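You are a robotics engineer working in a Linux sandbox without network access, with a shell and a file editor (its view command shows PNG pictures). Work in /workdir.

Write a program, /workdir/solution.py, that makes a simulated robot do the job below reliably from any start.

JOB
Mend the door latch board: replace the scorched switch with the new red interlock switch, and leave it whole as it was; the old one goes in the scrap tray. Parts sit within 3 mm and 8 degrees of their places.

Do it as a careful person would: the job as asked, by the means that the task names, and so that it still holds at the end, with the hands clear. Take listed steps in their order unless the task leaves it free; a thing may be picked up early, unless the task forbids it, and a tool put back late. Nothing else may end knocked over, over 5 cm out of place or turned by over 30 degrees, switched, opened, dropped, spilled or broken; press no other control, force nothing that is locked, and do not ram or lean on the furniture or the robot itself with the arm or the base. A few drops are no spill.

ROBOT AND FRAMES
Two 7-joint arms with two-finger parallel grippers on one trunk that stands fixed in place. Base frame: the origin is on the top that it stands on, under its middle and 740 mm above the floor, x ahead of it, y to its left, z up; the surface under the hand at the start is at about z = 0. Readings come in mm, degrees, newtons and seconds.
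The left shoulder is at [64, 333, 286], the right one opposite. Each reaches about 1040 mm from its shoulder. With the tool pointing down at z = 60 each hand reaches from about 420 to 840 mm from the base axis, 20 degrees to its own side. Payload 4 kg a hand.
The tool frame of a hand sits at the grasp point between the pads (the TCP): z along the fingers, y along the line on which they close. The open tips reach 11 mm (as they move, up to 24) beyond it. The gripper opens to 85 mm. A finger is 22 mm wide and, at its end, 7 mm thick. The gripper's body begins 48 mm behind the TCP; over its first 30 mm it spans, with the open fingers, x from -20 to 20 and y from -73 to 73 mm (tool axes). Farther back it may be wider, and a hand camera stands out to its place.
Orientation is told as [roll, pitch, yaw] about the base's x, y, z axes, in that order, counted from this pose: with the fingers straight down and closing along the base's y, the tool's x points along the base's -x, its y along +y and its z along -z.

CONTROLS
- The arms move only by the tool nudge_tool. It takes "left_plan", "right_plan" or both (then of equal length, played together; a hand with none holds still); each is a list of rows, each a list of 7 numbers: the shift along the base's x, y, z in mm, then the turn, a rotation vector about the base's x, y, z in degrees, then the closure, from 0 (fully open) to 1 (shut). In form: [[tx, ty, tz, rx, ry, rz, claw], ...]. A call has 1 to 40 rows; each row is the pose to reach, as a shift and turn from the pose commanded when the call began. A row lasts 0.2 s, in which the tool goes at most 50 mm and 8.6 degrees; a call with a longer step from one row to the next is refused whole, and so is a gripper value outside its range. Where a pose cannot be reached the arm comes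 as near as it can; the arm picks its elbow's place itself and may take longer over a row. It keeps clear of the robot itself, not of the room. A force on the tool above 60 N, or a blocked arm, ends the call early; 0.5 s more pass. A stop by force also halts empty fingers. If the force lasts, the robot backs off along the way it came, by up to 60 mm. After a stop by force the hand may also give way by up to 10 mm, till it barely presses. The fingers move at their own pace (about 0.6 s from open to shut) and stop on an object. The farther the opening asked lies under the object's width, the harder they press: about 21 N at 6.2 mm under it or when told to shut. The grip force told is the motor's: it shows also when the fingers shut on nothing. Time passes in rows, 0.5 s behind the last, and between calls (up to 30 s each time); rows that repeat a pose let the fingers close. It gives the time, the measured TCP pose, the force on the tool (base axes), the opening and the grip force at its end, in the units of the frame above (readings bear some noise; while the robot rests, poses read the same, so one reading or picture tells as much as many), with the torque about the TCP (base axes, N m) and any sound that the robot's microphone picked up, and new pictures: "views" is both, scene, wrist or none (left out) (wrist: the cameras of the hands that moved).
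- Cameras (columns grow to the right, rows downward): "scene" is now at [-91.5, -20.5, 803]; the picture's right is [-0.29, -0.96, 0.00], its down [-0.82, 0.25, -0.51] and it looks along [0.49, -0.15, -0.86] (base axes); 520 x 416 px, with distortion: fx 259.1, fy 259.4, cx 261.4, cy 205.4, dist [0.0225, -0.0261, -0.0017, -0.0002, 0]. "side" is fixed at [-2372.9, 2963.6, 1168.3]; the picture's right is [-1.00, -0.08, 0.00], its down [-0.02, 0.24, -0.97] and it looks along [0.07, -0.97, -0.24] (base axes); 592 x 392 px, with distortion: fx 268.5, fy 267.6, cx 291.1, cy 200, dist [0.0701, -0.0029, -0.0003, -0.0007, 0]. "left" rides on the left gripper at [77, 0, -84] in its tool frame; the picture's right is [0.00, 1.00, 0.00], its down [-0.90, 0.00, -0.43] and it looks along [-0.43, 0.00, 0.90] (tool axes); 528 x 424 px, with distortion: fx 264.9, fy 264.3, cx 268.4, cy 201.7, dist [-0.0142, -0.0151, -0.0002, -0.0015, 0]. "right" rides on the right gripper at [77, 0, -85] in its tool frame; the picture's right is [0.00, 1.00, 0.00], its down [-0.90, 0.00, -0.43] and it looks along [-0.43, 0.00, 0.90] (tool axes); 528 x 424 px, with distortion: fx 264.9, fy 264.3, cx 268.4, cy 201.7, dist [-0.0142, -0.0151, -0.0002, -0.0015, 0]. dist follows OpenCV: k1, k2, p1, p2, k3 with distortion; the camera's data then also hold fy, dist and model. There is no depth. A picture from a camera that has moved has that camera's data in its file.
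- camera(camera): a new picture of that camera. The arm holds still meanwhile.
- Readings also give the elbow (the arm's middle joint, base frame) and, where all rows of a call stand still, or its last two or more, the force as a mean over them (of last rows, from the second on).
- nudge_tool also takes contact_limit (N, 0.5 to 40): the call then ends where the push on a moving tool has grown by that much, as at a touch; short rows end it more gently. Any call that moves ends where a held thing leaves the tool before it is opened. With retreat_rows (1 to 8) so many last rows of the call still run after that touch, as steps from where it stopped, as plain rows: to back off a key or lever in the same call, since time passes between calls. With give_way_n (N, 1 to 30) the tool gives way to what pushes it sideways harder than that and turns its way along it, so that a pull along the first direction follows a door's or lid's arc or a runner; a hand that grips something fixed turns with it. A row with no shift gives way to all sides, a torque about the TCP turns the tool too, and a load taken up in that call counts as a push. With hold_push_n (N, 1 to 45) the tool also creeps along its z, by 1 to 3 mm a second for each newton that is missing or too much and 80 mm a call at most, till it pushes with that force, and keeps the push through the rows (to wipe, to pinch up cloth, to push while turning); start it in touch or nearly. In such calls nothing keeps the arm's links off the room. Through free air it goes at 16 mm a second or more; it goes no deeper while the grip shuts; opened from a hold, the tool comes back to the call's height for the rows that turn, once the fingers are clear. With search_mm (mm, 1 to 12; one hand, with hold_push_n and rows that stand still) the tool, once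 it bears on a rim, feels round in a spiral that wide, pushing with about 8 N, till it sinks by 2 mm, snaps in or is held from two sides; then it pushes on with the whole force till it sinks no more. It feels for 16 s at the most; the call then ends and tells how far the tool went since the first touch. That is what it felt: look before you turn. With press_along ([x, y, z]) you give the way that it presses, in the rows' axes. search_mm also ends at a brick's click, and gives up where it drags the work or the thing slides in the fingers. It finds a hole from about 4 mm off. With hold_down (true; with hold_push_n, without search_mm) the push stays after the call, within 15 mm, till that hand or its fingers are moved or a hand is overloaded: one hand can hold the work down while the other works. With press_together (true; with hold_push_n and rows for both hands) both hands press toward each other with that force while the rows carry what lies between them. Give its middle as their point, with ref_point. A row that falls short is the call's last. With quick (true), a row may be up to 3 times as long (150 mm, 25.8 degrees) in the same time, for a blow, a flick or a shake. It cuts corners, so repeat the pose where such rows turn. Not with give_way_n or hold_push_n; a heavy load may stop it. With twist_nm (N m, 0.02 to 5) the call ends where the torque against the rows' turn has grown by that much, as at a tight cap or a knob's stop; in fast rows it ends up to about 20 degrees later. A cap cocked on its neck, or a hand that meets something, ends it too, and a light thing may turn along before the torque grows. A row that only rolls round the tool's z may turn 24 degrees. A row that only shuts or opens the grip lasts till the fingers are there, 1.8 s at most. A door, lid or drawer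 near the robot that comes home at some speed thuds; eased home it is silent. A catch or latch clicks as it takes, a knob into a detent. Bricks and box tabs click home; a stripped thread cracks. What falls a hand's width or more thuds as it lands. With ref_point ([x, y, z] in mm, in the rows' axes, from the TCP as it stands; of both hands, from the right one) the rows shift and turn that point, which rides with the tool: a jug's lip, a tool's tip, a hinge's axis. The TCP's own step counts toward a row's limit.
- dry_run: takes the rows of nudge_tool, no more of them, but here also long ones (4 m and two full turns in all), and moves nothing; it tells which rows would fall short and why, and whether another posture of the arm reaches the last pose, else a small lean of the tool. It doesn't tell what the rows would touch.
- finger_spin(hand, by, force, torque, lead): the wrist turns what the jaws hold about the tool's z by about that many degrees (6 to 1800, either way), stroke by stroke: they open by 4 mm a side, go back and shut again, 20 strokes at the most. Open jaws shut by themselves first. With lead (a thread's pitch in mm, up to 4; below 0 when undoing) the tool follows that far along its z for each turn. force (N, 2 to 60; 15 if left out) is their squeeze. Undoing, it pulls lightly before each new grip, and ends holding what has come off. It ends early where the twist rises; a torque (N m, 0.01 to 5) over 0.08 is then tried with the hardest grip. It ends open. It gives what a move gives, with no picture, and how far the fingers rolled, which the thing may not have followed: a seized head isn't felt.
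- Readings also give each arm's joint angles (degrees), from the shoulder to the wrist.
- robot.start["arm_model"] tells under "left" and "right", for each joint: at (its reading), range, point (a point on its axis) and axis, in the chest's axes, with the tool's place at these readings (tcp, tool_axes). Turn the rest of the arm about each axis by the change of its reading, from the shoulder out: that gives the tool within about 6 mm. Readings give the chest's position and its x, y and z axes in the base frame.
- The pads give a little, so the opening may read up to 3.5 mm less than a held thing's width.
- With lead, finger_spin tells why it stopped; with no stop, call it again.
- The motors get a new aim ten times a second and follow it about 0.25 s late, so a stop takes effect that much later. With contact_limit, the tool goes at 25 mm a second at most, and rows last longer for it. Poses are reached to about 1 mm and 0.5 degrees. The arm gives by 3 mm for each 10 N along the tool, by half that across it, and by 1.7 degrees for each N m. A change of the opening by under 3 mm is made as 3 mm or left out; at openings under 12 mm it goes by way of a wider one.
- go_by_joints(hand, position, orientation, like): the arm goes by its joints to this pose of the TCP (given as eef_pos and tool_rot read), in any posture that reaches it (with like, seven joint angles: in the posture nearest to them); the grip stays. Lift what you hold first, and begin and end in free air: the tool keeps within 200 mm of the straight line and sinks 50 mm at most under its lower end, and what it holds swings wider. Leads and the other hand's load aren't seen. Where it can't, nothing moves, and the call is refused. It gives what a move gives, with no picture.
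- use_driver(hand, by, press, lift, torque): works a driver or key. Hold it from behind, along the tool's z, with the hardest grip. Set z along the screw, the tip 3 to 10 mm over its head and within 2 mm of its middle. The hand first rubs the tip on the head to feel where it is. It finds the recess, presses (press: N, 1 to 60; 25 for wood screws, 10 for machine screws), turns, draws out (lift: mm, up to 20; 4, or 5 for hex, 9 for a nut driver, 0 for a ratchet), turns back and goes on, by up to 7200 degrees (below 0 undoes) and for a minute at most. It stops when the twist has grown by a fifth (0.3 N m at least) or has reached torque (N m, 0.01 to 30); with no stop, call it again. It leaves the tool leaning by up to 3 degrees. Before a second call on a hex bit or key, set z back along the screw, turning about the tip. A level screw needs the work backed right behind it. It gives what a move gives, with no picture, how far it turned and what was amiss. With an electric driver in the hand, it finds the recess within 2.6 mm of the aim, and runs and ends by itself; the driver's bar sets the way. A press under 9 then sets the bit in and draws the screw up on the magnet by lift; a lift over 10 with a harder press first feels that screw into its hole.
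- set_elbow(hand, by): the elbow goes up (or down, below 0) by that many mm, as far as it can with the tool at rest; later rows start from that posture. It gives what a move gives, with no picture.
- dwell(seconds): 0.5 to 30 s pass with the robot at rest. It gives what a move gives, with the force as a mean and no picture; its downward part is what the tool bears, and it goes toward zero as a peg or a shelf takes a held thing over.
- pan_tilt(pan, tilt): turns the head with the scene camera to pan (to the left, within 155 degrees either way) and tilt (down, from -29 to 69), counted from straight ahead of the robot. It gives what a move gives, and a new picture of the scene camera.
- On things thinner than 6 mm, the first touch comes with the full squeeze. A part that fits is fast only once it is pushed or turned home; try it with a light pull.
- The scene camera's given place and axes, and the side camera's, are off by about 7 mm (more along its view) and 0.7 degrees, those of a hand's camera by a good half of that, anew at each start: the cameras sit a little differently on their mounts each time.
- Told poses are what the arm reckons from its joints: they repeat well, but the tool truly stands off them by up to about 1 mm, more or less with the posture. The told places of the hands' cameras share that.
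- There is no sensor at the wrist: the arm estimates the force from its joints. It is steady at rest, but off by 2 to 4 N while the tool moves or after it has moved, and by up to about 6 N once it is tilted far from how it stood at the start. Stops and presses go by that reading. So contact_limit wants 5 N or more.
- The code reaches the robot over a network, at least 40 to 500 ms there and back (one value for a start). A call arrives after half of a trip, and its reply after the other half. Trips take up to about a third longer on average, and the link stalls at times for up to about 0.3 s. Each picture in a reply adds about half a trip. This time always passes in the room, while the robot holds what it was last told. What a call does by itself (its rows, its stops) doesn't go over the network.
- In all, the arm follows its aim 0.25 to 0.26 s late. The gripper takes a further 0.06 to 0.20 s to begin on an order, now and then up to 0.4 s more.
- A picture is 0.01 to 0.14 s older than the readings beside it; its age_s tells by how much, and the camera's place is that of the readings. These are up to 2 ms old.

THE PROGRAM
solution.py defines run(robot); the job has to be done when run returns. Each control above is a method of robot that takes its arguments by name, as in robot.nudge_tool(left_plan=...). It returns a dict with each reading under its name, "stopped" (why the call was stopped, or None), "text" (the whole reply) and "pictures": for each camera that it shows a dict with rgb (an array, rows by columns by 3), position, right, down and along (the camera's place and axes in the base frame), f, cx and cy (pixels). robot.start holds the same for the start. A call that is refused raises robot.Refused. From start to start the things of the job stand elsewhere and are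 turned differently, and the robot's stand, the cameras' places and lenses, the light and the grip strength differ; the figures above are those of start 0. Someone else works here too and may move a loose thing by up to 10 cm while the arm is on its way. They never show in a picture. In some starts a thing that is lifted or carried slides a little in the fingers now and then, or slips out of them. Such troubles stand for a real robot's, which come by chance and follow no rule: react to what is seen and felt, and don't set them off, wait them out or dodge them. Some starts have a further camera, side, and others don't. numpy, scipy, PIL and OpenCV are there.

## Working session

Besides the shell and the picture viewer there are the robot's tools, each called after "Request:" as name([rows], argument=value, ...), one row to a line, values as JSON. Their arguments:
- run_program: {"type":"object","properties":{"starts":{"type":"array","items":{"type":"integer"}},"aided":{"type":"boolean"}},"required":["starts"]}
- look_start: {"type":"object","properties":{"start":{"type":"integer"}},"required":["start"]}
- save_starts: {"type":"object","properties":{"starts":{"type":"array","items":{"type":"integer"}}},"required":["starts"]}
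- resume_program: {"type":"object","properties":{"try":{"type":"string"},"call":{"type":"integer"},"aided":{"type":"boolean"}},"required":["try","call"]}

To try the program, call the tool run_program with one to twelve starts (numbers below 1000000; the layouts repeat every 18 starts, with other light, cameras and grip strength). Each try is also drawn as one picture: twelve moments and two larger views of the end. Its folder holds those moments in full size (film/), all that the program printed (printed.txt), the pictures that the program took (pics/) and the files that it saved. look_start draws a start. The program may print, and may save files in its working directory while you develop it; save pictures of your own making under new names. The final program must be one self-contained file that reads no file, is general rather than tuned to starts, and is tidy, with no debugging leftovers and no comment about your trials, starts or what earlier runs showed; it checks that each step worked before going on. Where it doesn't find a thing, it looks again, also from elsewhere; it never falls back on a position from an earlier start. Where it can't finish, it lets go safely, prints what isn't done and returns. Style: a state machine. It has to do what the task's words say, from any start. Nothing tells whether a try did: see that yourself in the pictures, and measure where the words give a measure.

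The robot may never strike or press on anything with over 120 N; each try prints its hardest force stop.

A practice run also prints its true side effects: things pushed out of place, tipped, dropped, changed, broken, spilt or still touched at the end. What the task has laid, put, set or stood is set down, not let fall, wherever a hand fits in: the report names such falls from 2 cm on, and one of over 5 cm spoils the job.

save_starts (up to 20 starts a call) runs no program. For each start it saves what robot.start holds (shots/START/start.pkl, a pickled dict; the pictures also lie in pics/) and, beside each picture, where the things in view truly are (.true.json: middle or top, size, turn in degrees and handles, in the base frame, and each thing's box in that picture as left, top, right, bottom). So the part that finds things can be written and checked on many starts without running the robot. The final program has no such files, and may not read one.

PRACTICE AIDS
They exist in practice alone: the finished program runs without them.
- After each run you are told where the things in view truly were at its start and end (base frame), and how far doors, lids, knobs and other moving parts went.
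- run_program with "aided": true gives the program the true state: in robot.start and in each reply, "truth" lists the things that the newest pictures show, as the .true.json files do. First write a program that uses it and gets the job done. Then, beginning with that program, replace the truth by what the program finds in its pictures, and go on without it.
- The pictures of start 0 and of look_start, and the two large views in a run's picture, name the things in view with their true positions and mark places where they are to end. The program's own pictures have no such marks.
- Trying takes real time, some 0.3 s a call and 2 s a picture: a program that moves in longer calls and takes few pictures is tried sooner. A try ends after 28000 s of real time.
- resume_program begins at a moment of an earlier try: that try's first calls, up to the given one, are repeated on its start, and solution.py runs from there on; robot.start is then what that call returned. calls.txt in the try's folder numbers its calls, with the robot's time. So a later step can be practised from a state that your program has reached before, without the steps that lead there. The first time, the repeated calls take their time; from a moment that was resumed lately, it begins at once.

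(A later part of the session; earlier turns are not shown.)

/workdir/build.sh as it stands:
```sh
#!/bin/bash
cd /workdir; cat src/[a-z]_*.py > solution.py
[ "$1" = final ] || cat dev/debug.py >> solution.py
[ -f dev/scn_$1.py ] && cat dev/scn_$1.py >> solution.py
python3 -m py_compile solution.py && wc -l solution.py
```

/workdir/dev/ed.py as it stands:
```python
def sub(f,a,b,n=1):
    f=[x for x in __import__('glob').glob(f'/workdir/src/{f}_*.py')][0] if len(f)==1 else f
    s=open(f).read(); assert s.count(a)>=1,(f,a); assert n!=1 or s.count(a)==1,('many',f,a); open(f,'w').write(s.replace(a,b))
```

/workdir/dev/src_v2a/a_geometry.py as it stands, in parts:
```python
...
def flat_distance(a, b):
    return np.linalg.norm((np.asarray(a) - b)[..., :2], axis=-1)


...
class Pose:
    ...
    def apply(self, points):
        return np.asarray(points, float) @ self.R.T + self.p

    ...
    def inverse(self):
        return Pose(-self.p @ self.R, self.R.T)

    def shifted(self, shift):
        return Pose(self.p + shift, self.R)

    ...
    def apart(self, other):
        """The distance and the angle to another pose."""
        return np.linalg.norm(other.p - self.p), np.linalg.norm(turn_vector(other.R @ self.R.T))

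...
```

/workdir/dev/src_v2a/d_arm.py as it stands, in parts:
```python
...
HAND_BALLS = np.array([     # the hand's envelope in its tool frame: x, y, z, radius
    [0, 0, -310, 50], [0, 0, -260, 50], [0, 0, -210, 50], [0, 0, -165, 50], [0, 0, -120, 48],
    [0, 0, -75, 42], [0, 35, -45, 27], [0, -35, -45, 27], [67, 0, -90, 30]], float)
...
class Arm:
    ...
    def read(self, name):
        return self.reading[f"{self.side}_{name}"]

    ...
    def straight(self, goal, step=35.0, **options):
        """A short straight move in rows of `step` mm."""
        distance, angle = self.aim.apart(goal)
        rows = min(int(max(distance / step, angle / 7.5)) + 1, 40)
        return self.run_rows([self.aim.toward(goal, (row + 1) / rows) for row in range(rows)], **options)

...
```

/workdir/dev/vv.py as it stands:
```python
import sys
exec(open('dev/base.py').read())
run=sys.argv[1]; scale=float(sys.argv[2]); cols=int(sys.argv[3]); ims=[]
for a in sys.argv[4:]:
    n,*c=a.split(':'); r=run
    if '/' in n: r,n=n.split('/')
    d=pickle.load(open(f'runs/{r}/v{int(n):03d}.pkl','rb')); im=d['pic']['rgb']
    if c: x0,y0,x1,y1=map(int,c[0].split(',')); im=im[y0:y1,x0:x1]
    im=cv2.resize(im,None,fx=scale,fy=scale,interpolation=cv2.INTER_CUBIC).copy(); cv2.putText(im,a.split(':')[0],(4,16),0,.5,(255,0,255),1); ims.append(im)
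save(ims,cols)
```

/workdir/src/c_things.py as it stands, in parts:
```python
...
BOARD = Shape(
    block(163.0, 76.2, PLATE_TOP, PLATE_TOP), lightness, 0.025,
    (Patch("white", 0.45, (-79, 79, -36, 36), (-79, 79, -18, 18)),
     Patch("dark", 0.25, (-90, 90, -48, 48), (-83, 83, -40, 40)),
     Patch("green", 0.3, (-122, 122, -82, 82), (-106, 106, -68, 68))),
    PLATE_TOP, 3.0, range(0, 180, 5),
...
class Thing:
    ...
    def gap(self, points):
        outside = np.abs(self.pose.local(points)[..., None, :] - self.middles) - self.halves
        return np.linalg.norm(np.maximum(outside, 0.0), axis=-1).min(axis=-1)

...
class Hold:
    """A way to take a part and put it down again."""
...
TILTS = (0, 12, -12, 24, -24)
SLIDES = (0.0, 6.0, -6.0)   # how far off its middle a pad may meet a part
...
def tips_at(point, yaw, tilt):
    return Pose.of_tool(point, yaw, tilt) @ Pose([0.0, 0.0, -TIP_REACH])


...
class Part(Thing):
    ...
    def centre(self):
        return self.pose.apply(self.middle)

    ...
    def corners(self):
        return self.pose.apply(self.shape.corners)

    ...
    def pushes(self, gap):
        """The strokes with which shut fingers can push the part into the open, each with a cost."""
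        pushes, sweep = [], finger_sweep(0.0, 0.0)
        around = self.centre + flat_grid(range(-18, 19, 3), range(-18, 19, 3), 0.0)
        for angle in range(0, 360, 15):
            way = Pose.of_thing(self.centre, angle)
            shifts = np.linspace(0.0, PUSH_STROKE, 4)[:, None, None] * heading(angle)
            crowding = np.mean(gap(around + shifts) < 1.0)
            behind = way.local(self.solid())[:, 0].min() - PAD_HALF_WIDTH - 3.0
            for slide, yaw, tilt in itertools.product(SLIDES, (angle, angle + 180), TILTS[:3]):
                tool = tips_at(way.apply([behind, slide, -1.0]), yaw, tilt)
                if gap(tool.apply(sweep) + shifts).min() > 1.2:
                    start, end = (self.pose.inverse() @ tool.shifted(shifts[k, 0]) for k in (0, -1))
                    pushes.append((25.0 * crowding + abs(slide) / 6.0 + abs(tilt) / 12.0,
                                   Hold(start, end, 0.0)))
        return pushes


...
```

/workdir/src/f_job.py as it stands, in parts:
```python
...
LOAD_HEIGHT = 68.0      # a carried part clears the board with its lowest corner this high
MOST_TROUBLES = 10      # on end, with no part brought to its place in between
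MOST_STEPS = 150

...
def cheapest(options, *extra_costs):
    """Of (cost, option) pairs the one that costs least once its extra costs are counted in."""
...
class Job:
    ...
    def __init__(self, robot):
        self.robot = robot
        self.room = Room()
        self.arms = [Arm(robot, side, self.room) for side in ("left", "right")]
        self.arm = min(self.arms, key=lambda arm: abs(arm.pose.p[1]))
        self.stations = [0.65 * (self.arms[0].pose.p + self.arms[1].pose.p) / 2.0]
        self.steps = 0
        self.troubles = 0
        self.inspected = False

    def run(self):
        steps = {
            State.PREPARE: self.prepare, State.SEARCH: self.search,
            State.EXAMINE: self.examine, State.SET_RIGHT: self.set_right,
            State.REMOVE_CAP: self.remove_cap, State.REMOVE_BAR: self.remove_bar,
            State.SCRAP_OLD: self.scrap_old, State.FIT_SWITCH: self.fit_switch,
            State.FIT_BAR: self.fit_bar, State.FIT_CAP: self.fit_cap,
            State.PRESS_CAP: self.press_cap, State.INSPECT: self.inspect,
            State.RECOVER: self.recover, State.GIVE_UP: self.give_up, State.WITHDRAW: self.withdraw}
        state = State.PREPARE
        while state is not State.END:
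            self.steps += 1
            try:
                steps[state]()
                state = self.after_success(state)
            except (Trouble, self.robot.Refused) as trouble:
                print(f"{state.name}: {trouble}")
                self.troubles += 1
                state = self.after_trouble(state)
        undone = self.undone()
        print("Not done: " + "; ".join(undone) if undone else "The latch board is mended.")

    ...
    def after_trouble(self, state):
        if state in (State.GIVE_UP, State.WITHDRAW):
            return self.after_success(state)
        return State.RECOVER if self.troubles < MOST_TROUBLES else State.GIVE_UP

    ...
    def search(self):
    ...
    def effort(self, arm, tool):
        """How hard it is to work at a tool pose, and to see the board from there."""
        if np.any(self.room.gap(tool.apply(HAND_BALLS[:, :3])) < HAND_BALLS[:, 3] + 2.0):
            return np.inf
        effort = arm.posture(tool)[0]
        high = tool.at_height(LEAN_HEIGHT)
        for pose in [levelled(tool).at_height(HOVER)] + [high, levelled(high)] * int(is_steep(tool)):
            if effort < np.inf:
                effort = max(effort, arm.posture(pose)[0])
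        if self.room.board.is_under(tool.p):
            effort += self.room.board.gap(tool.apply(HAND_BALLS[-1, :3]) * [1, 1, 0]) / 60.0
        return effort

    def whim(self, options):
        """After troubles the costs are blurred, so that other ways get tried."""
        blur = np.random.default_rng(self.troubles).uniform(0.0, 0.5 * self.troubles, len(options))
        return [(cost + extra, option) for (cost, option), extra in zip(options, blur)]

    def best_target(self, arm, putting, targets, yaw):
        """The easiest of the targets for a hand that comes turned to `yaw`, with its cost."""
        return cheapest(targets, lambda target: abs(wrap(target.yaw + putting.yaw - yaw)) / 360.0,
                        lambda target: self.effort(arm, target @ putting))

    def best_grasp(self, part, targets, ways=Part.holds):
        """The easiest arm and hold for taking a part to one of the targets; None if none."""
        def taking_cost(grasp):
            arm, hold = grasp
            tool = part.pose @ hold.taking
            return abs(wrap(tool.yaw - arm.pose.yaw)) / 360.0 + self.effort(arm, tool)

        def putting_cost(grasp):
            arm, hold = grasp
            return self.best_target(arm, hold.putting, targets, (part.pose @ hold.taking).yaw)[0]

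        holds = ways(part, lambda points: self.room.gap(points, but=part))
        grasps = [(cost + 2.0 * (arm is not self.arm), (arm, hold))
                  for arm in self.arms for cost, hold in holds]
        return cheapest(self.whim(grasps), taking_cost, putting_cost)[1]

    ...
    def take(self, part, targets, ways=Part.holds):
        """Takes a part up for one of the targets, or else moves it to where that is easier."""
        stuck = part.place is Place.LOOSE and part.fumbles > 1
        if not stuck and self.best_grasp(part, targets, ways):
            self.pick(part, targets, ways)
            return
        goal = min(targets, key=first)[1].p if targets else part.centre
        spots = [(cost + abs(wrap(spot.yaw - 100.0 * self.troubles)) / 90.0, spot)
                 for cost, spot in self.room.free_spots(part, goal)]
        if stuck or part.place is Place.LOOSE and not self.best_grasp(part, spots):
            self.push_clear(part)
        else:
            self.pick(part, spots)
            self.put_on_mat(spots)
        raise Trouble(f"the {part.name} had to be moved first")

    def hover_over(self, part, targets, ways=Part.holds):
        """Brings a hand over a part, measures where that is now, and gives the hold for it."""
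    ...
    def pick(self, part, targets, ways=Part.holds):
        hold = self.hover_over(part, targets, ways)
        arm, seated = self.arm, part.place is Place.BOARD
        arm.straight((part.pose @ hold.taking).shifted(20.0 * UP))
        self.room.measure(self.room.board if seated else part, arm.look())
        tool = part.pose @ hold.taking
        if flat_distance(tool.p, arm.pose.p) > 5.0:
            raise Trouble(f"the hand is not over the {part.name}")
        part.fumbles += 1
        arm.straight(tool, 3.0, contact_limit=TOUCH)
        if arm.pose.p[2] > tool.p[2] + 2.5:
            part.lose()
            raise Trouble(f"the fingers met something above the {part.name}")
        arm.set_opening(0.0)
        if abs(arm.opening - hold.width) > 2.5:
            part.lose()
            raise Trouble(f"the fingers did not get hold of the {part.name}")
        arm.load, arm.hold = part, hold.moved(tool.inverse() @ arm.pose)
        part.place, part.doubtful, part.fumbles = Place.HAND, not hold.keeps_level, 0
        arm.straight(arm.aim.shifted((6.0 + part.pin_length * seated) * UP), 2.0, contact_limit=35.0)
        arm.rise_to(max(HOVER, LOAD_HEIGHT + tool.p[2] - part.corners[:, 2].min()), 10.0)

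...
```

```bash
cd /workdir && python3 - <<'E'
exec(open('dev/ed.py').read())
sub('c','''            for slide, yaw, tilt in itertools.product(SLIDES, (angle, angle + 180), TILTS[:3]):
                tool = tips_at(way.apply([behind, slide, -1.0]), yaw, tilt)
                if gap(tool.apply(sweep) + shifts).min() > 1.2:
                    start, end = (self.pose.inverse() @ tool.shifted(shifts[k, 0]) for k in (0, -1))
                    pushes.append((25.0 * crowding + abs(slide) / 6.0 + abs(tilt) / 12.0,
                                   Hold(start, end, 0.0)))
''','''            for slide, z, yaw, tilt in itertools.product(SLIDES, heights, (angle, angle + 180), TILTS):
                tool = tips_at(way.apply([behind, slide, z]), yaw, tilt)
                if gap(tool.apply(sweep) + shifts[:3]).min() > 1.2:
                    start, end = (self.pose.inverse() @ tool.shifted(shifts[k, 0]) for k in (0, -1))
                    cost = 25.0 * crowding + abs(slide) / 6.0 + abs(tilt) / 12.0 + z / 3.0
                    pushes.append((cost, Hold(start, end, 0.0)))
''')
sub('c','''        for angle in range(0, 360, 15):
            way''','''        heights = (-1.0, self.corners[:, 2].max() - self.centre[2] - 3.0)
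        for angle in range(0, 360, 15):
            way''')
s=open('src/f_job.py').read()
a=s.index('    def whim(self'); b=s.index('    def best_target(')
s=s[:a]+s[b:]
open('src/f_job.py','w').write(s)
sub('f','cheapest(self.whim(grasps), ','cheapest(grasps, ')
sub('f','''        self.troubles = 0
        self.inspected = False
''','''        self.troubles = []      # the arm and its pose at each one since the last headway
        self.inspected = False
''')
sub('f','''                self.troubles += 1
''','''                self.troubles.append((self.arm, self.arm.aim))
''')
sub('f','''            self.troubles = 0
        if self.steps''','''            self.troubles.clear()
        if self.steps''')
sub('f','if self.troubles < MOST_TROUBLES','if len(self.troubles) < MOST_TROUBLES')
sub('f','100.0 * self.troubles','100.0 * len(self.troubles)')
sub('f','''            effort += self.room.board.gap(tool.apply(HAND_BALLS[-1, :3]) * [1, 1, 0]) / 60.0
''','''            effort += self.room.board.gap(tool.apply(HAND_BALLS[-1, :3]) * [1, 1, 0]) / 60.0
        for troubled_arm, pose in self.troubles:
            if troubled_arm is arm and flat_distance(pose.p, tool.p) < 30.0:
                effort += 2.0 if pose.apart(tool)[1] < 8.0 else 0.7
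''')
sub('f','"""How hard it is to work at a tool pose, and to see the board from there."""','"""How hard it is to work at a tool pose and see from there, and how it went before."""')
sub('f','part.fumbles > 1','part.fumbles > 2')
sub('f','''        part.fumbles += 1
        arm.straight(tool, 3.0''','''        arm.straight(tool, 3.0''')
sub('f','''        hold = self.hover_over(part, targets, ways)
        arm, seated''','''        part.fumbles += 1
        hold = self.hover_over(part, targets, ways)
        arm, seated''')
sub('f','MOST_TROUBLES = 10 ','MOST_TROUBLES = 14 ')
sub('f','MOST_STEPS = 150','MOST_STEPS = 200')
E
grep -n "whim" dev/*.py src/*; python3 dev/mc.py 2>&1 | sed 's/np.float64//g'; ./build.sh
```

```text
dev/scn_gallery.py:6:        p = where() if where else cheapest(J.whim(J.room.free_spots(arm.load, arm.pose.p)), lambda t: rng.uniform(0, .5) + max(0, 75 - J.room.free_room(t.p[None])[0]) / 10)[1].p
switch 63 300 0.035872459411621094 [((99.0), (-50.0), 614), ((-17.0), (13.0), 466), ((-67.0), (69.0), 588), ((76.0), (-53.0), 274), ((-109.0), (-19.0), 668), ((-100.0), (-60.0), 826), ((69.0), (67.0), 484), ((98.0), (65.0), 916), ((89.0), (-56.0), 522), ((55.0), (-58.0), 480), ((-14.0), (14.0), 456), ((-58.0), (-65.0), 658), ((1.0), (-65.0), 642), ((-15.0), (-32.0), 492)]
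cap 4 300 0.2045893669128418 [((14.0), (-55.0), 280), ((-72.0), (-14.0), 256), ((-61.0), (67.0), 540), ((64.0), (-14.0), 116)]
cap nobar 2 300 0.17777538299560547 [((60.0), (-13.0), 150), ((-68.0), (64.0), 304)]
[(23.84616994309979), (28.420227141090496)]
1858 solution.py
```

Request:
run_program(starts=[31,32,33,34,35,36,37,38,39,40,41,42])

```text
start 31: the program ran to its end; ended at 315 s after 170 calls; force stops 0; side effects: none; picture: runs/031_start31/film.png
truly, at the start (base frame, mm): latch board middle [28.0, 164.0, 24.0], turned -49.0 degrees; red interlock switch middle [187.0, 351.0, 5.0], turned -26.0 degrees; keeper bar middle [28.0, 164.0, 34.0], turned -49.0 degrees; retainer cap middle [-17.0, 215.0, 47.0], turned -49.0 degrees; retainer cap middle [72.0, 112.0, 47.0], turned -49.0 degrees; scrap top [238.0, 36.0, 4.0], turned -23.0 degrees; scrap tray middle [238.0, 36.0, 12.0], turned -23.0 degrees; leaflet middle [487.0, 220.0, 133.0], turned -97.0 degrees
truly, at the end (base frame, mm): latch board middle [28.0, 164.0, 24.0], turned -49.0 degrees; grey monitor switch middle [6.0, 196.0, 24.0], turned -49.0 degrees; red interlock switch middle [31.0, 166.0, 24.0], turned -50.0 degrees; blue sensing switch middle [58.0, 135.0, 24.0], turned -49.0 degrees; keeper bar middle [27.0, 164.0, 34.0], turned -49.0 degrees; retainer cap middle [-17.0, 215.0, 47.0], turned -48.0 degrees; retainer cap middle [72.0, 112.0, 47.0], turned -49.0 degrees; scorched switch middle [243.0, 38.0, 9.0], turned -54.0 degrees; scrap top [238.0, 36.0, 4.0], turned -23.0 degrees; scrap tray middle [238.0, 36.0, 12.0], turned -23.0 degrees
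The latch board is mended.

start 32: the program ran to its end; ended at 327 s after 200 calls; force stops 0; side effects: none; picture: runs/031_start32/film.png
truly, at the start (base frame, mm): latch board middle [246.0, -21.0, 24.0], turned -92.0 degrees; grey monitor switch middle [251.0, 18.0, 24.0], turned -92.0 degrees; blue sensing switch middle [249.0, -62.0, 24.0], turned -92.0 degrees; keeper bar middle [246.0, -21.0, 34.0], turned -92.0 degrees; retainer cap middle [248.0, 47.0, 47.0], turned -92.0 degrees; scorched switch middle [250.0, -22.0, 24.0], turned -92.0 degrees; scrap top [287.0, -235.0, 4.0], turned -90.0 degrees; leaflet middle [470.0, 78.0, 133.0], turned -80.0 degrees; scrap tray middle [287.0, -235.0, 12.0], turned -90.0 degrees
truly, at the end (base frame, mm): latch board middle [246.0, -21.0, 24.0], turned -92.0 degrees; grey monitor switch middle [251.0, 18.0, 24.0], turned -92.0 degrees; red interlock switch middle [250.0, -22.0, 24.0], turned -92.0 degrees; blue sensing switch middle [249.0, -62.0, 24.0], turned -92.0 degrees; keeper bar middle [246.0, -21.0, 34.0], turned -92.0 degrees; retainer cap middle [248.0, 47.0, 47.0], turned -105.0 degrees; retainer cap middle [244.0, -89.0, 47.0], turned -93.0 degrees; scorched switch middle [297.0, -239.0, 9.0], turned -90.0 degrees; scrap top [287.0, -235.0, 4.0], turned -90.0 degrees; scrap tray middle [287.0, -235.0, 12.0], turned -90.0 degrees; leaflet middle [470.0, 78.0, 133.0], turned -80.0 degrees
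FIT_SWITCH: the hand is not over the red interlock switch
The latch board is mended.

start 33: the program ran to its end; ended at 364 s after 190 calls; force stops 0; side effects: none; picture: runs/031_start33/film.png
truly, at the start (base frame, mm): latch board middle [227.0, -3.0, 24.0], turned -83.0 degrees; grey monitor switch middle [227.0, 36.0, 24.0], turned -83.0 degrees; red interlock switch middle [201.0, 232.0, 5.0], turned -25.0 degrees; blue sensing switch middle [236.0, -43.0, 24.0], turned -83.0 degrees; keeper bar middle [227.0, -3.0, 34.0], turned -83.0 degrees; retainer cap middle [220.0, 65.0, 47.0], turned -83.0 degrees; retainer cap middle [235.0, -70.0, 47.0], turned -83.0 degrees; scorched switch middle [232.0, -3.0, 24.0], turned -83.0 degrees; scrap top [237.0, -185.0, 4.0], turned -90.0 degrees; leaflet middle [486.0, -3.0, 133.0], turned -89.0 degrees; scrap tray middle [237.0, -185.0, 12.0], turned -90.0 degrees
truly, at the end (base frame, mm): latch board middle [227.0, -3.0, 24.0], turned -84.0 degrees; grey monitor switch middle [227.0, 36.0, 24.0], turned -84.0 degrees; red interlock switch middle [232.0, -4.0, 24.0], turned -84.0 degrees; blue sensing switch middle [236.0, -43.0, 24.0], turned -83.0 degrees; keeper bar middle [228.0, -3.0, 34.0], turned -83.0 degrees; retainer cap middle [220.0, 65.0, 47.0], turned -85.0 degrees; retainer cap middle [235.0, -70.0, 47.0], turned -85.0 degrees; scorched switch middle [245.0, -188.0, 9.0], turned -90.0 degrees; scrap top [237.0, -185.0, 4.0], turned -90.0 degrees; scrap tray middle [237.0, -185.0, 12.0], turned -90.0 degrees; leaflet middle [486.0, -3.0, 133.0], turned -89.0 degrees
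The latch board is mended.

start 34: the program ran to its end; ended at 285 s after 173 calls; force stops 0; side effects: none; picture: runs/031_start34/film.png
truly, at the start (base frame, mm): latch board middle [222.0, 47.0, 24.0], turned -16.0 degrees; red interlock switch middle [218.0, 264.0, 5.0], turned 154.0 degrees; blue sensing switch middle [263.0, 40.0, 24.0], turned -16.0 degrees; keeper bar middle [222.0, 47.0, 34.0], turned -16.0 degrees; retainer cap middle [288.0, 28.0, 47.0], turned -16.0 degrees; scorched switch middle [224.0, 50.0, 24.0], turned -16.0 degrees; scrap top [237.0, -185.0, 4.0], turned -90.0 degrees; leaflet middle [475.0, 139.0, 133.0], turned -79.0 degrees; scrap tray middle [237.0, -185.0, 12.0], turned -90.0 degrees
truly, at the end (base frame, mm): latch board middle [222.0, 47.0, 24.0], turned -16.0 degrees; grey monitor switch middle [186.0, 61.0, 24.0], turned -16.0 degrees; red interlock switch middle [224.0, 50.0, 24.0], turned -16.0 degrees; blue sensing switch middle [263.0, 40.0, 24.0], turned -16.0 degrees; keeper bar middle [222.0, 47.0, 34.0], turned -16.0 degrees; retainer cap middle [157.0, 65.0, 47.0], turned -17.0 degrees; retainer cap middle [288.0, 28.0, 47.0], turned -16.0 degrees; scorched switch middle [242.0, -184.0, 9.0], turned -30.0 degrees; scrap top [237.0, -185.0, 4.0], turned -90.0 degrees; leaflet middle [475.0, 139.0, 133.0], turned -79.0 degrees; scrap tray middle [237.0, -185.0, 12.0], turned -90.0 degrees
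The latch board is mended.

start 35: the program ran to its end; ended at 302 s after 170 calls; force stops 0; side effects: none; picture: runs/031_start35/film.png
truly, at the start (base frame, mm): latch board middle [219.0, 16.0, 24.0], turned -68.0 degrees; leaflet middle [516.0, -16.0, 133.0], turned -84.0 degrees
truly, at the end (base frame, mm): latch board middle [219.0, 15.0, 24.0], turned -68.0 degrees; grey monitor switch middle [208.0, 53.0, 24.0], turned -68.0 degrees; red interlock switch middle [224.0, 16.0, 24.0], turned -68.0 degrees; blue sensing switch middle [238.0, -21.0, 24.0], turned -68.0 degrees; keeper bar middle [219.0, 16.0, 34.0], turned -68.0 degrees; retainer cap middle [194.0, 79.0, 47.0], turned -69.0 degrees; retainer cap middle [244.0, -48.0, 47.0], turned -68.0 degrees; leaflet middle [516.0, -16.0, 133.0], turned -84.0 degrees
The latch board is mended.

start 36: the program ran to its end; ended at 351 s after 194 calls; force stops 0; side effects: none; picture: runs/031_start36/film.png
truly, at the start (base frame, mm): latch board middle [377.0, -217.0, 24.0], turned -24.0 degrees; grey monitor switch middle [344.0, -198.0, 24.0], turned -24.0 degrees; red interlock switch middle [213.0, -115.0, 5.0], turned -129.0 degrees; blue sensing switch middle [417.0, -230.0, 24.0], turned -24.0 degrees; keeper bar middle [377.0, -217.0, 34.0], turned -24.0 degrees; retainer cap middle [315.0, -190.0, 47.0], turned -24.0 degrees; retainer cap middle [439.0, -245.0, 47.0], turned -24.0 degrees; scorched switch middle [380.0, -214.0, 24.0], turned -24.0 degrees; scrap top [511.0, -387.0, 4.0], turned -45.0 degrees; leaflet middle [551.0, -71.0, 133.0], turned -40.0 degrees; scrap tray middle [511.0, -387.0, 12.0], turned -45.0 degrees
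truly, at the end (base frame, mm): latch board middle [377.0, -217.0, 24.0], turned -24.0 degrees; grey monitor switch middle [344.0, -198.0, 24.0], turned -24.0 degrees; red interlock switch middle [380.0, -214.0, 24.0], turned -24.0 degrees; blue sensing switch middle [417.0, -230.0, 24.0], turned -24.0 degrees; keeper bar middle [378.0, -217.0, 34.0], turned -24.0 degrees; retainer cap middle [315.0, -190.0, 47.0], turned -24.0 degrees; retainer cap middle [439.0, -245.0, 47.0], turned -22.0 degrees; scorched switch middle [513.0, -383.0, 9.0], turned -15.0 degrees; scrap top [511.0, -387.0, 4.0], turned -45.0 degrees; leaflet middle [551.0, -71.0, 133.0], turned -40.0 degrees; scrap tray middle [511.0, -387.0, 12.0], turned -45.0 degrees
The latch board is mended.

start 37: the program ran to its end; ended at 308 s after 178 calls; force stops 0; side effects: none; picture: runs/031_start37/film.png
truly, at the start (base frame, mm): latch board middle [226.0, 143.0, 24.0], turned -115.0 degrees; grey monitor switch middle [246.0, 176.0, 24.0], turned -115.0 degrees; red interlock switch middle [99.0, 27.0, 5.0], turned 154.0 degrees; blue sensing switch middle [213.0, 104.0, 24.0], turned -115.0 degrees; keeper bar middle [226.0, 143.0, 34.0], turned -115.0 degrees; retainer cap middle [255.0, 205.0, 47.0], turned -115.0 degrees; retainer cap middle [198.0, 81.0, 47.0], turned -115.0 degrees; scorched switch middle [230.0, 140.0, 24.0], turned -115.0 degrees; scrap top [187.0, -135.0, 4.0], turned -90.0 degrees; leaflet middle [428.0, 249.0, 133.0], turned -91.0 degrees; scrap tray middle [187.0, -135.0, 12.0], turned -90.0 degrees
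truly, at the end (base frame, mm): latch board middle [226.0, 143.0, 24.0], turned -115.0 degrees; grey monitor switch middle [246.0, 176.0, 24.0], turned -115.0 degrees; red interlock switch middle [230.0, 140.0, 24.0], turned -115.0 degrees; blue sensing switch middle [213.0, 104.0, 24.0], turned -115.0 degrees; keeper bar middle [226.0, 143.0, 34.0], turned -114.0 degrees; retainer cap middle [255.0, 205.0, 47.0], turned -114.0 degrees; retainer cap middle [198.0, 81.0, 47.0], turned -116.0 degrees; scorched switch middle [185.0, -134.0, 9.0], turned -180.0 degrees; scrap top [187.0, -135.0, 4.0], turned -90.0 degrees; leaflet middle [428.0, 249.0, 133.0], turned -91.0 degrees; scrap tray middle [187.0, -135.0, 12.0], turned -90.0 degrees
FIT_SWITCH: the hand is not over the red interlock switch
The latch board is mended.

start 38: the program ran to its end; ended at 328 s after 191 calls; force stops 0; side effects: none; picture: runs/031_start38/film.png
truly, at the start (base frame, mm): latch board middle [251.0, 51.0, 24.0], turned -114.0 degrees; scrap top [237.0, -185.0, 4.0], turned -90.0 degrees; leaflet middle [477.0, 53.0, 133.0], turned -81.0 degrees; scrap tray middle [237.0, -185.0, 12.0], turned -90.0 degrees
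truly, at the end (base frame, mm): latch board middle [251.0, 51.0, 24.0], turned -114.0 degrees; grey monitor switch middle [270.0, 85.0, 24.0], turned -114.0 degrees; red interlock switch middle [254.0, 48.0, 24.0], turned -114.0 degrees; blue sensing switch middle [238.0, 12.0, 24.0], turned -114.0 degrees; keeper bar middle [251.0, 51.0, 34.0], turned -114.0 degrees; retainer cap middle [278.0, 113.0, 47.0], turned -111.0 degrees; retainer cap middle [223.0, -11.0, 47.0], turned -115.0 degrees; scorched switch middle [243.0, -189.0, 9.0], turned -120.0 degrees; scrap top [237.0, -185.0, 4.0], turned -90.0 degrees; leaflet middle [477.0, 53.0, 133.0], turned -81.0 degrees; scrap tray middle [237.0, -185.0, 12.0], turned -90.0 degrees
The latch board is mended.

start 39: the program ran to its end; ended at 324 s after 183 calls; force stops 0; side effects: none; picture: runs/031_start39/film.png
truly, at the start (base frame, mm): latch board middle [301.0, -131.0, 24.0], turned -41.0 degrees; red interlock switch middle [192.0, -304.0, 5.0], turned -149.0 degrees; blue sensing switch middle [335.0, -155.0, 24.0], turned -41.0 degrees; keeper bar middle [301.0, -131.0, 34.0], turned -41.0 degrees; retainer cap middle [249.0, -87.0, 47.0], turned -41.0 degrees; retainer cap middle [352.0, -176.0, 47.0], turned -41.0 degrees; scorched switch middle [305.0, -129.0, 24.0], turned -41.0 degrees; scrap top [440.0, -317.0, 4.0], turned -45.0 degrees; leaflet middle [490.0, -5.0, 133.0], turned -53.0 degrees; scrap tray middle [440.0, -317.0, 12.0], turned -45.0 degrees
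truly, at the end (base frame, mm): latch board middle [301.0, -131.0, 24.0], turned -41.0 degrees; grey monitor switch middle [274.0, -103.0, 24.0], turned -41.0 degrees; red interlock switch middle [305.0, -129.0, 24.0], turned -41.0 degrees; blue sensing switch middle [335.0, -155.0, 24.0], turned -41.0 degrees; keeper bar middle [301.0, -131.0, 34.0], turned -41.0 degrees; retainer cap middle [249.0, -87.0, 47.0], turned -41.0 degrees; retainer cap middle [352.0, -176.0, 47.0], turned -40.0 degrees; scorched switch middle [440.0, -313.0, 9.0], turned 15.0 degrees; scrap top [440.0, -317.0, 4.0], turned -45.0 degrees; leaflet middle [490.0, -5.0, 133.0], turned -53.0 degrees; scrap tray middle [440.0, -317.0, 12.0], turned -45.0 degrees
The latch board is mended.

start 40: the program ran to its end; ended at 348 s after 194 calls; force stops 0; side effects: none; picture: runs/031_start40/film.png
truly, at the start (base frame, mm): latch board middle [305.0, -338.0, 24.0], turned 7.0 degrees; grey monitor switch middle [266.0, -338.0, 24.0], turned 7.0 degrees; red interlock switch middle [371.0, -205.0, 5.0], turned 54.0 degrees; blue sensing switch middle [346.0, -329.0, 24.0], turned 7.0 degrees; keeper bar middle [305.0, -338.0, 34.0], turned 7.0 degrees; retainer cap middle [373.0, -330.0, 47.0], turned 7.0 degrees; scorched switch middle [306.0, -333.0, 24.0], turned 7.0 degrees; scrap top [511.0, -387.0, 4.0], turned -45.0 degrees; leaflet middle [529.0, -47.0, 133.0], turned -45.0 degrees; scrap tray middle [511.0, -387.0, 12.0], turned -45.0 degrees
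truly, at the end (base frame, mm): latch board middle [305.0, -338.0, 24.0], turned 7.0 degrees; grey monitor switch middle [266.0, -338.0, 24.0], turned 7.0 degrees; red interlock switch middle [306.0, -333.0, 24.0], turned 6.0 degrees; blue sensing switch middle [346.0, -329.0, 24.0], turned 7.0 degrees; keeper bar middle [305.0, -338.0, 34.0], turned 6.0 degrees; retainer cap middle [237.0, -345.0, 47.0], turned -9.0 degrees; retainer cap middle [373.0, -330.0, 47.0], turned 6.0 degrees; scorched switch middle [511.0, -383.0, 9.0], turned 15.0 degrees; scrap top [511.0, -387.0, 4.0], turned -45.0 degrees; scrap tray middle [511.0, -387.0, 12.0], turned -45.0 degrees; leaflet middle [529.0, -47.0, 133.0], turned -45.0 degrees
The latch board is mended.

start 41: the program ran to its end; ended at 329 s after 170 calls; force stops 0; side effects: none; picture: runs/031_start41/film.png
truly, at the start (base frame, mm): latch board middle [217.0, 119.0, 24.0], turned -105.0 degrees; grey monitor switch middle [231.0, 156.0, 24.0], turned -105.0 degrees; red interlock switch middle [241.0, 350.0, 5.0], turned -170.0 degrees; blue sensing switch middle [211.0, 79.0, 24.0], turned -105.0 degrees; keeper bar middle [217.0, 119.0, 34.0], turned -105.0 degrees; retainer cap middle [235.0, 185.0, 47.0], turned -105.0 degrees; retainer cap middle [199.0, 54.0, 47.0], turned -105.0 degrees; scorched switch middle [221.0, 117.0, 24.0], turned -105.0 degrees; scrap top [187.0, -135.0, 4.0], turned -90.0 degrees; leaflet middle [442.0, 168.0, 133.0], turned -78.0 degrees; scrap tray middle [187.0, -135.0, 12.0], turned -90.0 degrees
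truly, at the end (base frame, mm): latch board middle [217.0, 119.0, 24.0], turned -105.0 degrees; grey monitor switch middle [231.0, 156.0, 24.0], turned -105.0 degrees; red interlock switch middle [221.0, 117.0, 24.0], turned -105.0 degrees; blue sensing switch middle [211.0, 78.0, 24.0], turned -105.0 degrees; keeper bar middle [217.0, 120.0, 34.0], turned -105.0 degrees; retainer cap middle [235.0, 185.0, 47.0], turned -104.0 degrees; retainer cap middle [200.0, 54.0, 47.0], turned -106.0 degrees; scorched switch middle [185.0, -140.0, 9.0], turned -179.0 degrees; scrap top [187.0, -135.0, 4.0], turned -90.0 degrees; leaflet middle [442.0, 168.0, 133.0], turned -78.0 degrees
The latch board is mended.

start 42: the program ran to its end; ended at 347 s after 170 calls; force stops 0; side effects: none; picture: runs/031_start42/film.png
truly, at the start (base frame, mm): latch board middle [207.0, 12.0, 24.0], turned -135.0 degrees; grey monitor switch middle [237.0, 36.0, 24.0], turned -135.0 degrees; red interlock switch middle [234.0, 179.0, 5.0], turned -96.0 degrees; blue sensing switch middle [181.0, -21.0, 24.0], turned -135.0 degrees; keeper bar middle [207.0, 12.0, 34.0], turned -135.0 degrees; retainer cap middle [255.0, 59.0, 47.0], turned -135.0 degrees; retainer cap middle [159.0, -36.0, 47.0], turned -135.0 degrees; scorched switch middle [209.0, 8.0, 24.0], turned -135.0 degrees; scrap top [237.0, -185.0, 4.0], turned -90.0 degrees; leaflet middle [472.0, 10.0, 133.0], turned -75.0 degrees; scrap tray middle [237.0, -185.0, 12.0], turned -90.0 degrees
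truly, at the end (base frame, mm): latch board middle [207.0, 12.0, 24.0], turned -135.0 degrees; grey monitor switch middle [237.0, 36.0, 24.0], turned -135.0 degrees; red interlock switch middle [209.0, 8.0, 24.0], turned -135.0 degrees; blue sensing switch middle [181.0, -20.0, 24.0], turned -135.0 degrees; keeper bar middle [207.0, 12.0, 34.0], turned -135.0 degrees; retainer cap middle [255.0, 59.0, 47.0], turned -134.0 degrees; retainer cap middle [159.0, -36.0, 47.0], turned -136.0 degrees; scrap tray middle [237.0, -185.0, 12.0], turned -90.0 degrees; leaflet middle [472.0, 10.0, 133.0], turned -75.0 degrees
The latch board is mended.
```

```bash
cd /workdir && for s in 32 37; do grep -B9 -A9 '!!' runs/031_start$s/log.txt | cut -c1-190; echo; done
```

```text
  #101 nudge r n=17 d=[-103.   106.3  -29.7]  -> [165.3 117.3 100.3] [  -0.1    0.  -110.5] F=[-0.5 -0.5  0.5] o=85.3 el=632  
  #102 nudge r n=4 d=[0. 0. 0.]  -> [165.2 117.4 100.1] [  -0.1    0.1 -110.4] F=[-0.3 -0.8  0.5] o=25.5 el=632  
  look v029 right [165.2 117.4 100.1] y-110.4 t0.1
    fit SWITCH [167.76 120.72   0.  ] y153.4 t-0.0 d=[ 0.53 -1.63  0.  ] dy=-6.61 sup=0.87
  #104 nudge r n=2 d=[  0.1  -1.2 -53.9]  -> [166.1 116.6  45.7] [   0.    -0.1 -116.5] F=[ 0.  -0.1  0.3] o=25.5 el=606  
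  look v030 right [166.1 116.6  45.7] y-116.5 t-0.1
    fit SWITCH [167.49 121.75   0.  ] y149.5 t-0.0 d=[-0.26  1.02  0.  ] dy=-3.85 sup=0.22
    spot ['SWITCH'] 0.94 [179.76 123.72   0.  ] y140.0 t-0.0
    fit SWITCH [179.62 123.69   0.  ] y152.2 t-0.0 d=[-0.14 -0.03  0.  ] dy=12.24 sup=0.91
!! the hand is not over the red interlock switch
== recover t=181.1 cpu=16
  #106 nudge r n=4 d=[0. 0. 0.]  -> [165.9 116.3  45.9] [   0.    -0.1 -116.5] F=[0.4 0.1 0.8] o=29.6 el=606  
  #107 nudge r n=6 d=[ 0.  0. 54.]  -> [165.5 116.1 100.3] [   0.     0.  -116.4] F=[-0.9  0.4 -2. ] o=29.6 el=632  
== fit_switch t=184.7 cpu=16
  #108 nudge r n=1 d=[11.6  3.  -0.1]  -> [177.3 118.7 100. ] [  -0.1   -0.1 -117.9] F=[ 0.1  1.2 -0.5] o=29.6 el=630  
  #109 nudge r n=4 d=[0. 0. 0.]  -> [177.4 118.7  99.9] [   0.    -0.1 -117.9] F=[ 0.   1.3 -0.5] o=25.5 el=630  
  look v031 right [177.4 118.7  99.9] y-117.9 t-0.1
    fit SWITCH [179.62 123.69   0.  ] y152.2 t-0.0 d=[0. 0. 0.] dy=0.00 sup=0.00
    spot ['SWITCH'] 1.00 [259.12 149.19   0.  ] y160.0 t-0.0

  look v025 right [106.2  31.7  99.9] y-119.9 t0.1
    fit SWITCH [103.91  35.4    0.  ] y152.4 t-0.0 d=[-5.38 -0.94  0.  ] dy=2.37 sup=0.44
    spot ['SWITCH'] 1.00 [101.78  30.34   0.  ] y150.0 t-0.0
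    fit SWITCH [101.12  30.14   0.  ] y153.1 t-0.0 d=[-0.66 -0.2   0.  ] dy=3.08 sup=0.72
  #91 nudge r n=2 d=[ -7.6  -6.2 -53.7]  -> [99.  25.7 46.2] [   0.     0.1 -116.9] F=[-0.9 -1.6  0.4] o=25.2 el=640  
  look v026 right [99.  25.7 46.2] y-116.9 t0.1
    fit SWITCH [101.12  30.14   0.  ] y153.1 t-0.0 d=[0. 0. 0.] dy=0.00 sup=0.00
    spot ['SWITCH'] 0.94 [150.62 -17.86   0.  ] y0.0 t-0.0
    fit SWITCH [150.06 -18.23   0.  ] y165.4 t-0.0 d=[-0.56 -0.37  0.  ] dy=-14.65 sup=0.80
!! the hand is not over the red interlock switch
== recover t=166.7 cpu=15
  #93 nudge r n=4 d=[0. 0. 0.]  -> [99.1 25.6 46.5] [  -0.1    0.1 -117. ] F=[-0.5 -1.8  0.5] o=29.3 el=640  
  #94 nudge r n=6 d=[ 0.   0.  53.7]  -> [ 99.   26.3 100. ] [  -0.1    0.1 -117. ] F=[-1.2 -1.2 -1.1] o=29.3 el=666  
== fit_switch t=170.5 cpu=15
  #95 nudge r n=2 d=[ 49.8 -48.9   0. ]  -> [148.7 -23.2  99.5] [  -0.1    0.1 -104.8] F=[-0.1 -2.5  0. ] o=29.3 el=677  
  #96 nudge r n=4 d=[0. 0. 0.]  -> [148.8 -23.   99.5] [  -0.1    0.1 -104.8] F=[ 0.  -2.4 -0.3] o=26.4 el=677  
  look v027 right [148.8 -23.   99.5] y-104.8 t0.1
    fit SWITCH [149.3  -24.02   0.  ] y172.1 t-0.0 d=[-0.75 -5.79  0.  ] dy=6.78 sup=0.29
    spot ['SWITCH'] 1.00 [159.06 -25.73   0.  ] y0.0 t-0.0
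```

```bash
cd /workdir && for s in 32 40; do grep "==\|contact_limit': 35\|d=\[0. 0. 0.\].*o=\|snap" runs/031_start$s/log.txt | cut -c1-150 | awk '/== remove_cap|== fit_cap/{p=1} /== remove_bar|== insp/{p=0} p'; echo; done
```

```text
== remove_cap t=24.2 cpu=9
  #24 nudge l n=4 d=[0. 0. 0.]  -> [247.   46.4  99.5] [ 0.1  0.1 58.3] F=[ 1.   0.1 -0.3] o=27.6 el=672  
  #29 nudge l n=4 d=[0. 0. 0.]  -> [247.9  46.7  67. ] [ 0.   0.1 58.3] F=[0.7 0.5 0.8] o=17.7 el=657  
  #30 nudge l n=8 d=[ 0.  0. 14.] {'contact_limit': 35.0} -> [247.6  46.8  81.8] [ 0.1  0.1 58.4] F=[ 1.  -0.3  0.2] o=17.7 el=664  ['heard: pop']
  #36 nudge l n=4 d=[0. 0. 0.]  -> [ 180.6 -168.7   27.3] [-0.1  0.  60. ] F=[-0.4 -1.8  0. ] o=29.9 el=574  
== remove_cap t=72.5 cpu=11
  #40 nudge l n=4 d=[0. 0. 0.]  -> [243.1 -89.1 100.2] [ 0.2  0.2 28.2] F=[-0.6 -0.1  1.6] o=26.8 el=631  
  #45 nudge l n=4 d=[0. 0. 0.]  -> [242.7 -88.7  67.3] [ 0.2 -0.2 28.3] F=[ 0.8 -1.2  0.7] o=17.7 el=617  
  #46 nudge l n=8 d=[ 0.  0. 14.] {'contact_limit': 35.0} -> [242.8 -88.   81.3] [ 0.2 -0.3 28.2] F=[ 1.  -1.8 -0.3] o=17.7 el=624  ['heard: pop']
  #52 nudge l n=4 d=[0. 0. 0.]  -> [143.5 -88.8  27.7] [ 0.5  0.2 30. ] F=[-1.4  0.9  2.3] o=29.9 el=606  
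== fit_cap t=251.3 cpu=17
  #152 nudge l n=4 d=[0. 0. 0.]  -> [ 181.  -167.2   99.9] [ 0.1 -0.2 90. ] F=[-0.6 -0.1 -0.9] o=28.3 el=593  
  #157 nudge l n=4 d=[0. 0. 0.]  -> [ 180.7 -167.4   27.7] [-0.1  0.1 90.4] F=[1.  0.7 0.9] o=17.9 el=560  
  #158 nudge l n=4 d=[0. 0. 6.] {'contact_limit': 35.0} -> [ 180.5 -167.8   33.7] [-0.1  0.1 90.4] F=[0.3 0.8 0.8] o=17.9 el=563  
  #166 nudge l n=2 d=[0. 0. 0.] {'hold_push_n': 9.0, 'search_mm': 4.0} -> [247.9  47.6  64.2] [-0.3  0.4 88.5] F=[2.6 0.8 2.5] o=17.7 el=647 stopped i
  #169 nudge l n=4 d=[0. 0. 0.]  -> [247.8  47.4  63.6] [-0.2  0.5 88.4] F=[2.  1.8 1.8] o=29.9 el=646  
== fit_cap t=283.7 cpu=17
  #174 nudge l n=4 d=[0. 0. 0.]  -> [144.  -88.2  99.9] [-0.3 -0.1 30. ] F=[ 0.1  0.2 -1.7] o=26.8 el=646  
  #179 nudge l n=4 d=[0. 0. 0.]  -> [144.  -88.   27.3] [-0.1  0.3 29.9] F=[ 1.1 -0.3  1. ] o=17.7 el=609  
  #180 nudge l n=4 d=[0. 0. 6.] {'contact_limit': 35.0} -> [144.2 -88.1  34.3] [-0.2  0.3 29.9] F=[ 0.7  0.  -1.2] o=17.7 el=613  
  #188 nudge l n=17 d=[ 0.  0. -8.] {'contact_limit': 24.0} -> [244.3 -88.1  66.7] [-0.1  0.2 28.2] F=[ 0.   4.  17.4] o=17.7 el=619  ['heard: snap']
  #190 nudge l n=4 d=[0. 0. 0.]  -> [243.9 -88.4  66.7] [ 0.   0.2 28.3] F=[-0.3 -0.3  1.6] o=29.9 el=619  

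== remove_cap t=23.3 cpu=9
  #24 nudge l n=4 d=[0. 0. 0.]  -> [ 237.5 -345.   100. ] [   0.2    0.1 -143.5] F=[0.2 0.9 0. ] o=27.6 el=445  
  #29 nudge l n=4 d=[0. 0. 0.]  -> [ 238.1 -345.4   67.7] [  -0.2   -0.1 -143.5] F=[ 1.1 -1.9 -0.9] o=17.6 el=430  
  #30 nudge l n=8 d=[ 0.  0. 14.] {'contact_limit': 35.0} -> [ 237.8 -345.    81.7] [  -0.2    0.  -143.5] F=[0.6 0.  0.4] o=17.6 el=435  ['heard: pop
  #36 nudge l n=4 d=[0. 0. 0.]  -> [ 235.4 -238.8   28.1] [  -0.4    0.  -149.8] F=[ 0.2 -0.4 -0.3] o=30.0 el=511  
== remove_cap t=77.3 cpu=11
  #40 nudge l n=4 d=[0. 0. 0.]  -> [ 370.1 -325.4  100. ] [  0.   11.8 126.2] F=[ 0.  0. -1.] o=26.8 el=497  
  #45 nudge l n=4 d=[0. 0. 0.]  -> [ 369.8 -325.6   68.8] [  0.   11.8 126.3] F=[0.5 0.2 0.1] o=17.6 el=484  
  #46 nudge l n=8 d=[ 0.  0. 14.] {'contact_limit': 35.0} -> [ 370.  -325.5   83.6] [  0.   11.8 126.2] F=[-0.5 -0.4 -1.9] o=17.6 el=491  ['heard: pop
  #52 nudge l n=4 d=[0. 0. 0.]  -> [ 450.7 -286.1   29. ] [  0.1  11.8 119.9] F=[0.  1.2 0.8] o=30.0 el=464  
== fit_cap t=254.8 cpu=15
  #142 nudge l n=4 d=[0. 0. 0.]  -> [ 235.2 -239.6  100.2] [   0.     0.2 -180. ] F=[-1.4 -0.2 -1.6] o=28.3 el=560  
  #147 nudge l n=4 d=[0. 0. 0.]  -> [ 235.6 -238.7   27.6] [   0.     0.2 -180. ] F=[ 0.3 -1.8 -2.4] o=18.0 el=527  
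  #148 nudge l n=3 d=[0. 0. 6.] {'contact_limit': 35.0} -> [ 235.5 -238.7   32.8] [   0.     0.2 -180. ] F=[ 0.5 -0.7 -1.3] o=18.0 el=530  
  #156 nudge l n=17 d=[ 0.  0. -8.] {'contact_limit': 24.0} -> [ 237.2 -345.4   66.6] [   0.1    0.2 -173.7] F=[-3.3  1.9 10.8] o=17.6 el=443  ['heard
  #158 nudge l n=4 d=[0. 0. 0.]  -> [ 238.2 -344.7   66.7] [   0.1    0.1 -173.4] F=[ 0.7  1.2 -0.4] o=30.0 el=444  
== fit_cap t=283.4 cpu=16
  #162 nudge l n=4 d=[0. 0. 0.]  -> [ 450.3 -285.3   99.9] [ -0.1  11.9 120. ] F=[ 0.1 -0.3  0.1] o=26.8 el=494  
  #167 nudge l n=4 d=[0. 0. 0.]  -> [ 450.6 -285.5   29.2] [ -0.1  11.9 120. ] F=[ 0.6  0.3 -0.6] o=17.6 el=463  
  #168 nudge l n=4 d=[0. 0. 6.] {'contact_limit': 35.0} -> [ 451.1 -285.4   36. ] [ -0.1  11.9 120. ] F=[-0.4 -1.5 -0.2] o=17.6 el=466  
  #176 nudge l n=17 d=[ 0.  0. -8.] {'contact_limit': 24.0} -> [ 369.9 -325.7   68.4] [ -0.1  12.3 126.6] F=[-0.9  2.7  8.1] o=17.6 el=487  ['heard: s
  #178 nudge l n=4 d=[0. 0. 0.]  -> [ 369.1 -325.2   68.4] [ -0.1  11.7 126.6] F=[ 0.5 -0.9  0.9] o=30.0 el=485  
```

```bash
cd /workdir && cat > /tmp/g3.py <<'E'
import re,glob,collections,numpy as np
T=collections.defaultdict(list)
for f in sorted(glob.glob('runs/01[59]_*/log.txt')+glob.glob('runs/0[23]*/log.txt')):
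    L=open(f).read().split('\n'); by=None
    for i,l in enumerate(L):
        m=re.search(r"fit (?:BOARD|\['BOARD'\]).*? y(-?[\d.]+)",l)
        if m: by=float(m[1])
        if 'heard: pop' in l:
            g=re.search(r'-> \[(.*?)\] \[(.*?)\].* o=([\d.]+)',L[i-1]); h=re.search(r' o=([\d.]+)',l)
            if g:
                r=[float(x) for x in g[2].split()]
                if abs(r[1])<3: T[round(((r[2]-by)%180)/30)%6*30].append((float(g[3]),float(h[1])))
for k in sorted(T): print(k,len(T[k]),np.mean(T[k],0).round(2),np.std(T[k],0).round(2))
E
python3 /tmp/g3.py; python3 dev/vv.py 031_start40 6 2 9:220,170,320,270 10:220,150,320,250
```

```text
0 1 [18. 18.] [0. 0.]
30 35 [17.99 17.64] [2.04 0.08]
60 26 [18.05 17.64] [2.07 0.07]
90 2 [18. 18.] [0. 0.]
120 30 [17.64 17.65] [0.07 0.1 ]
150 31 [17.92 17.63] [1.64 0.08]
```

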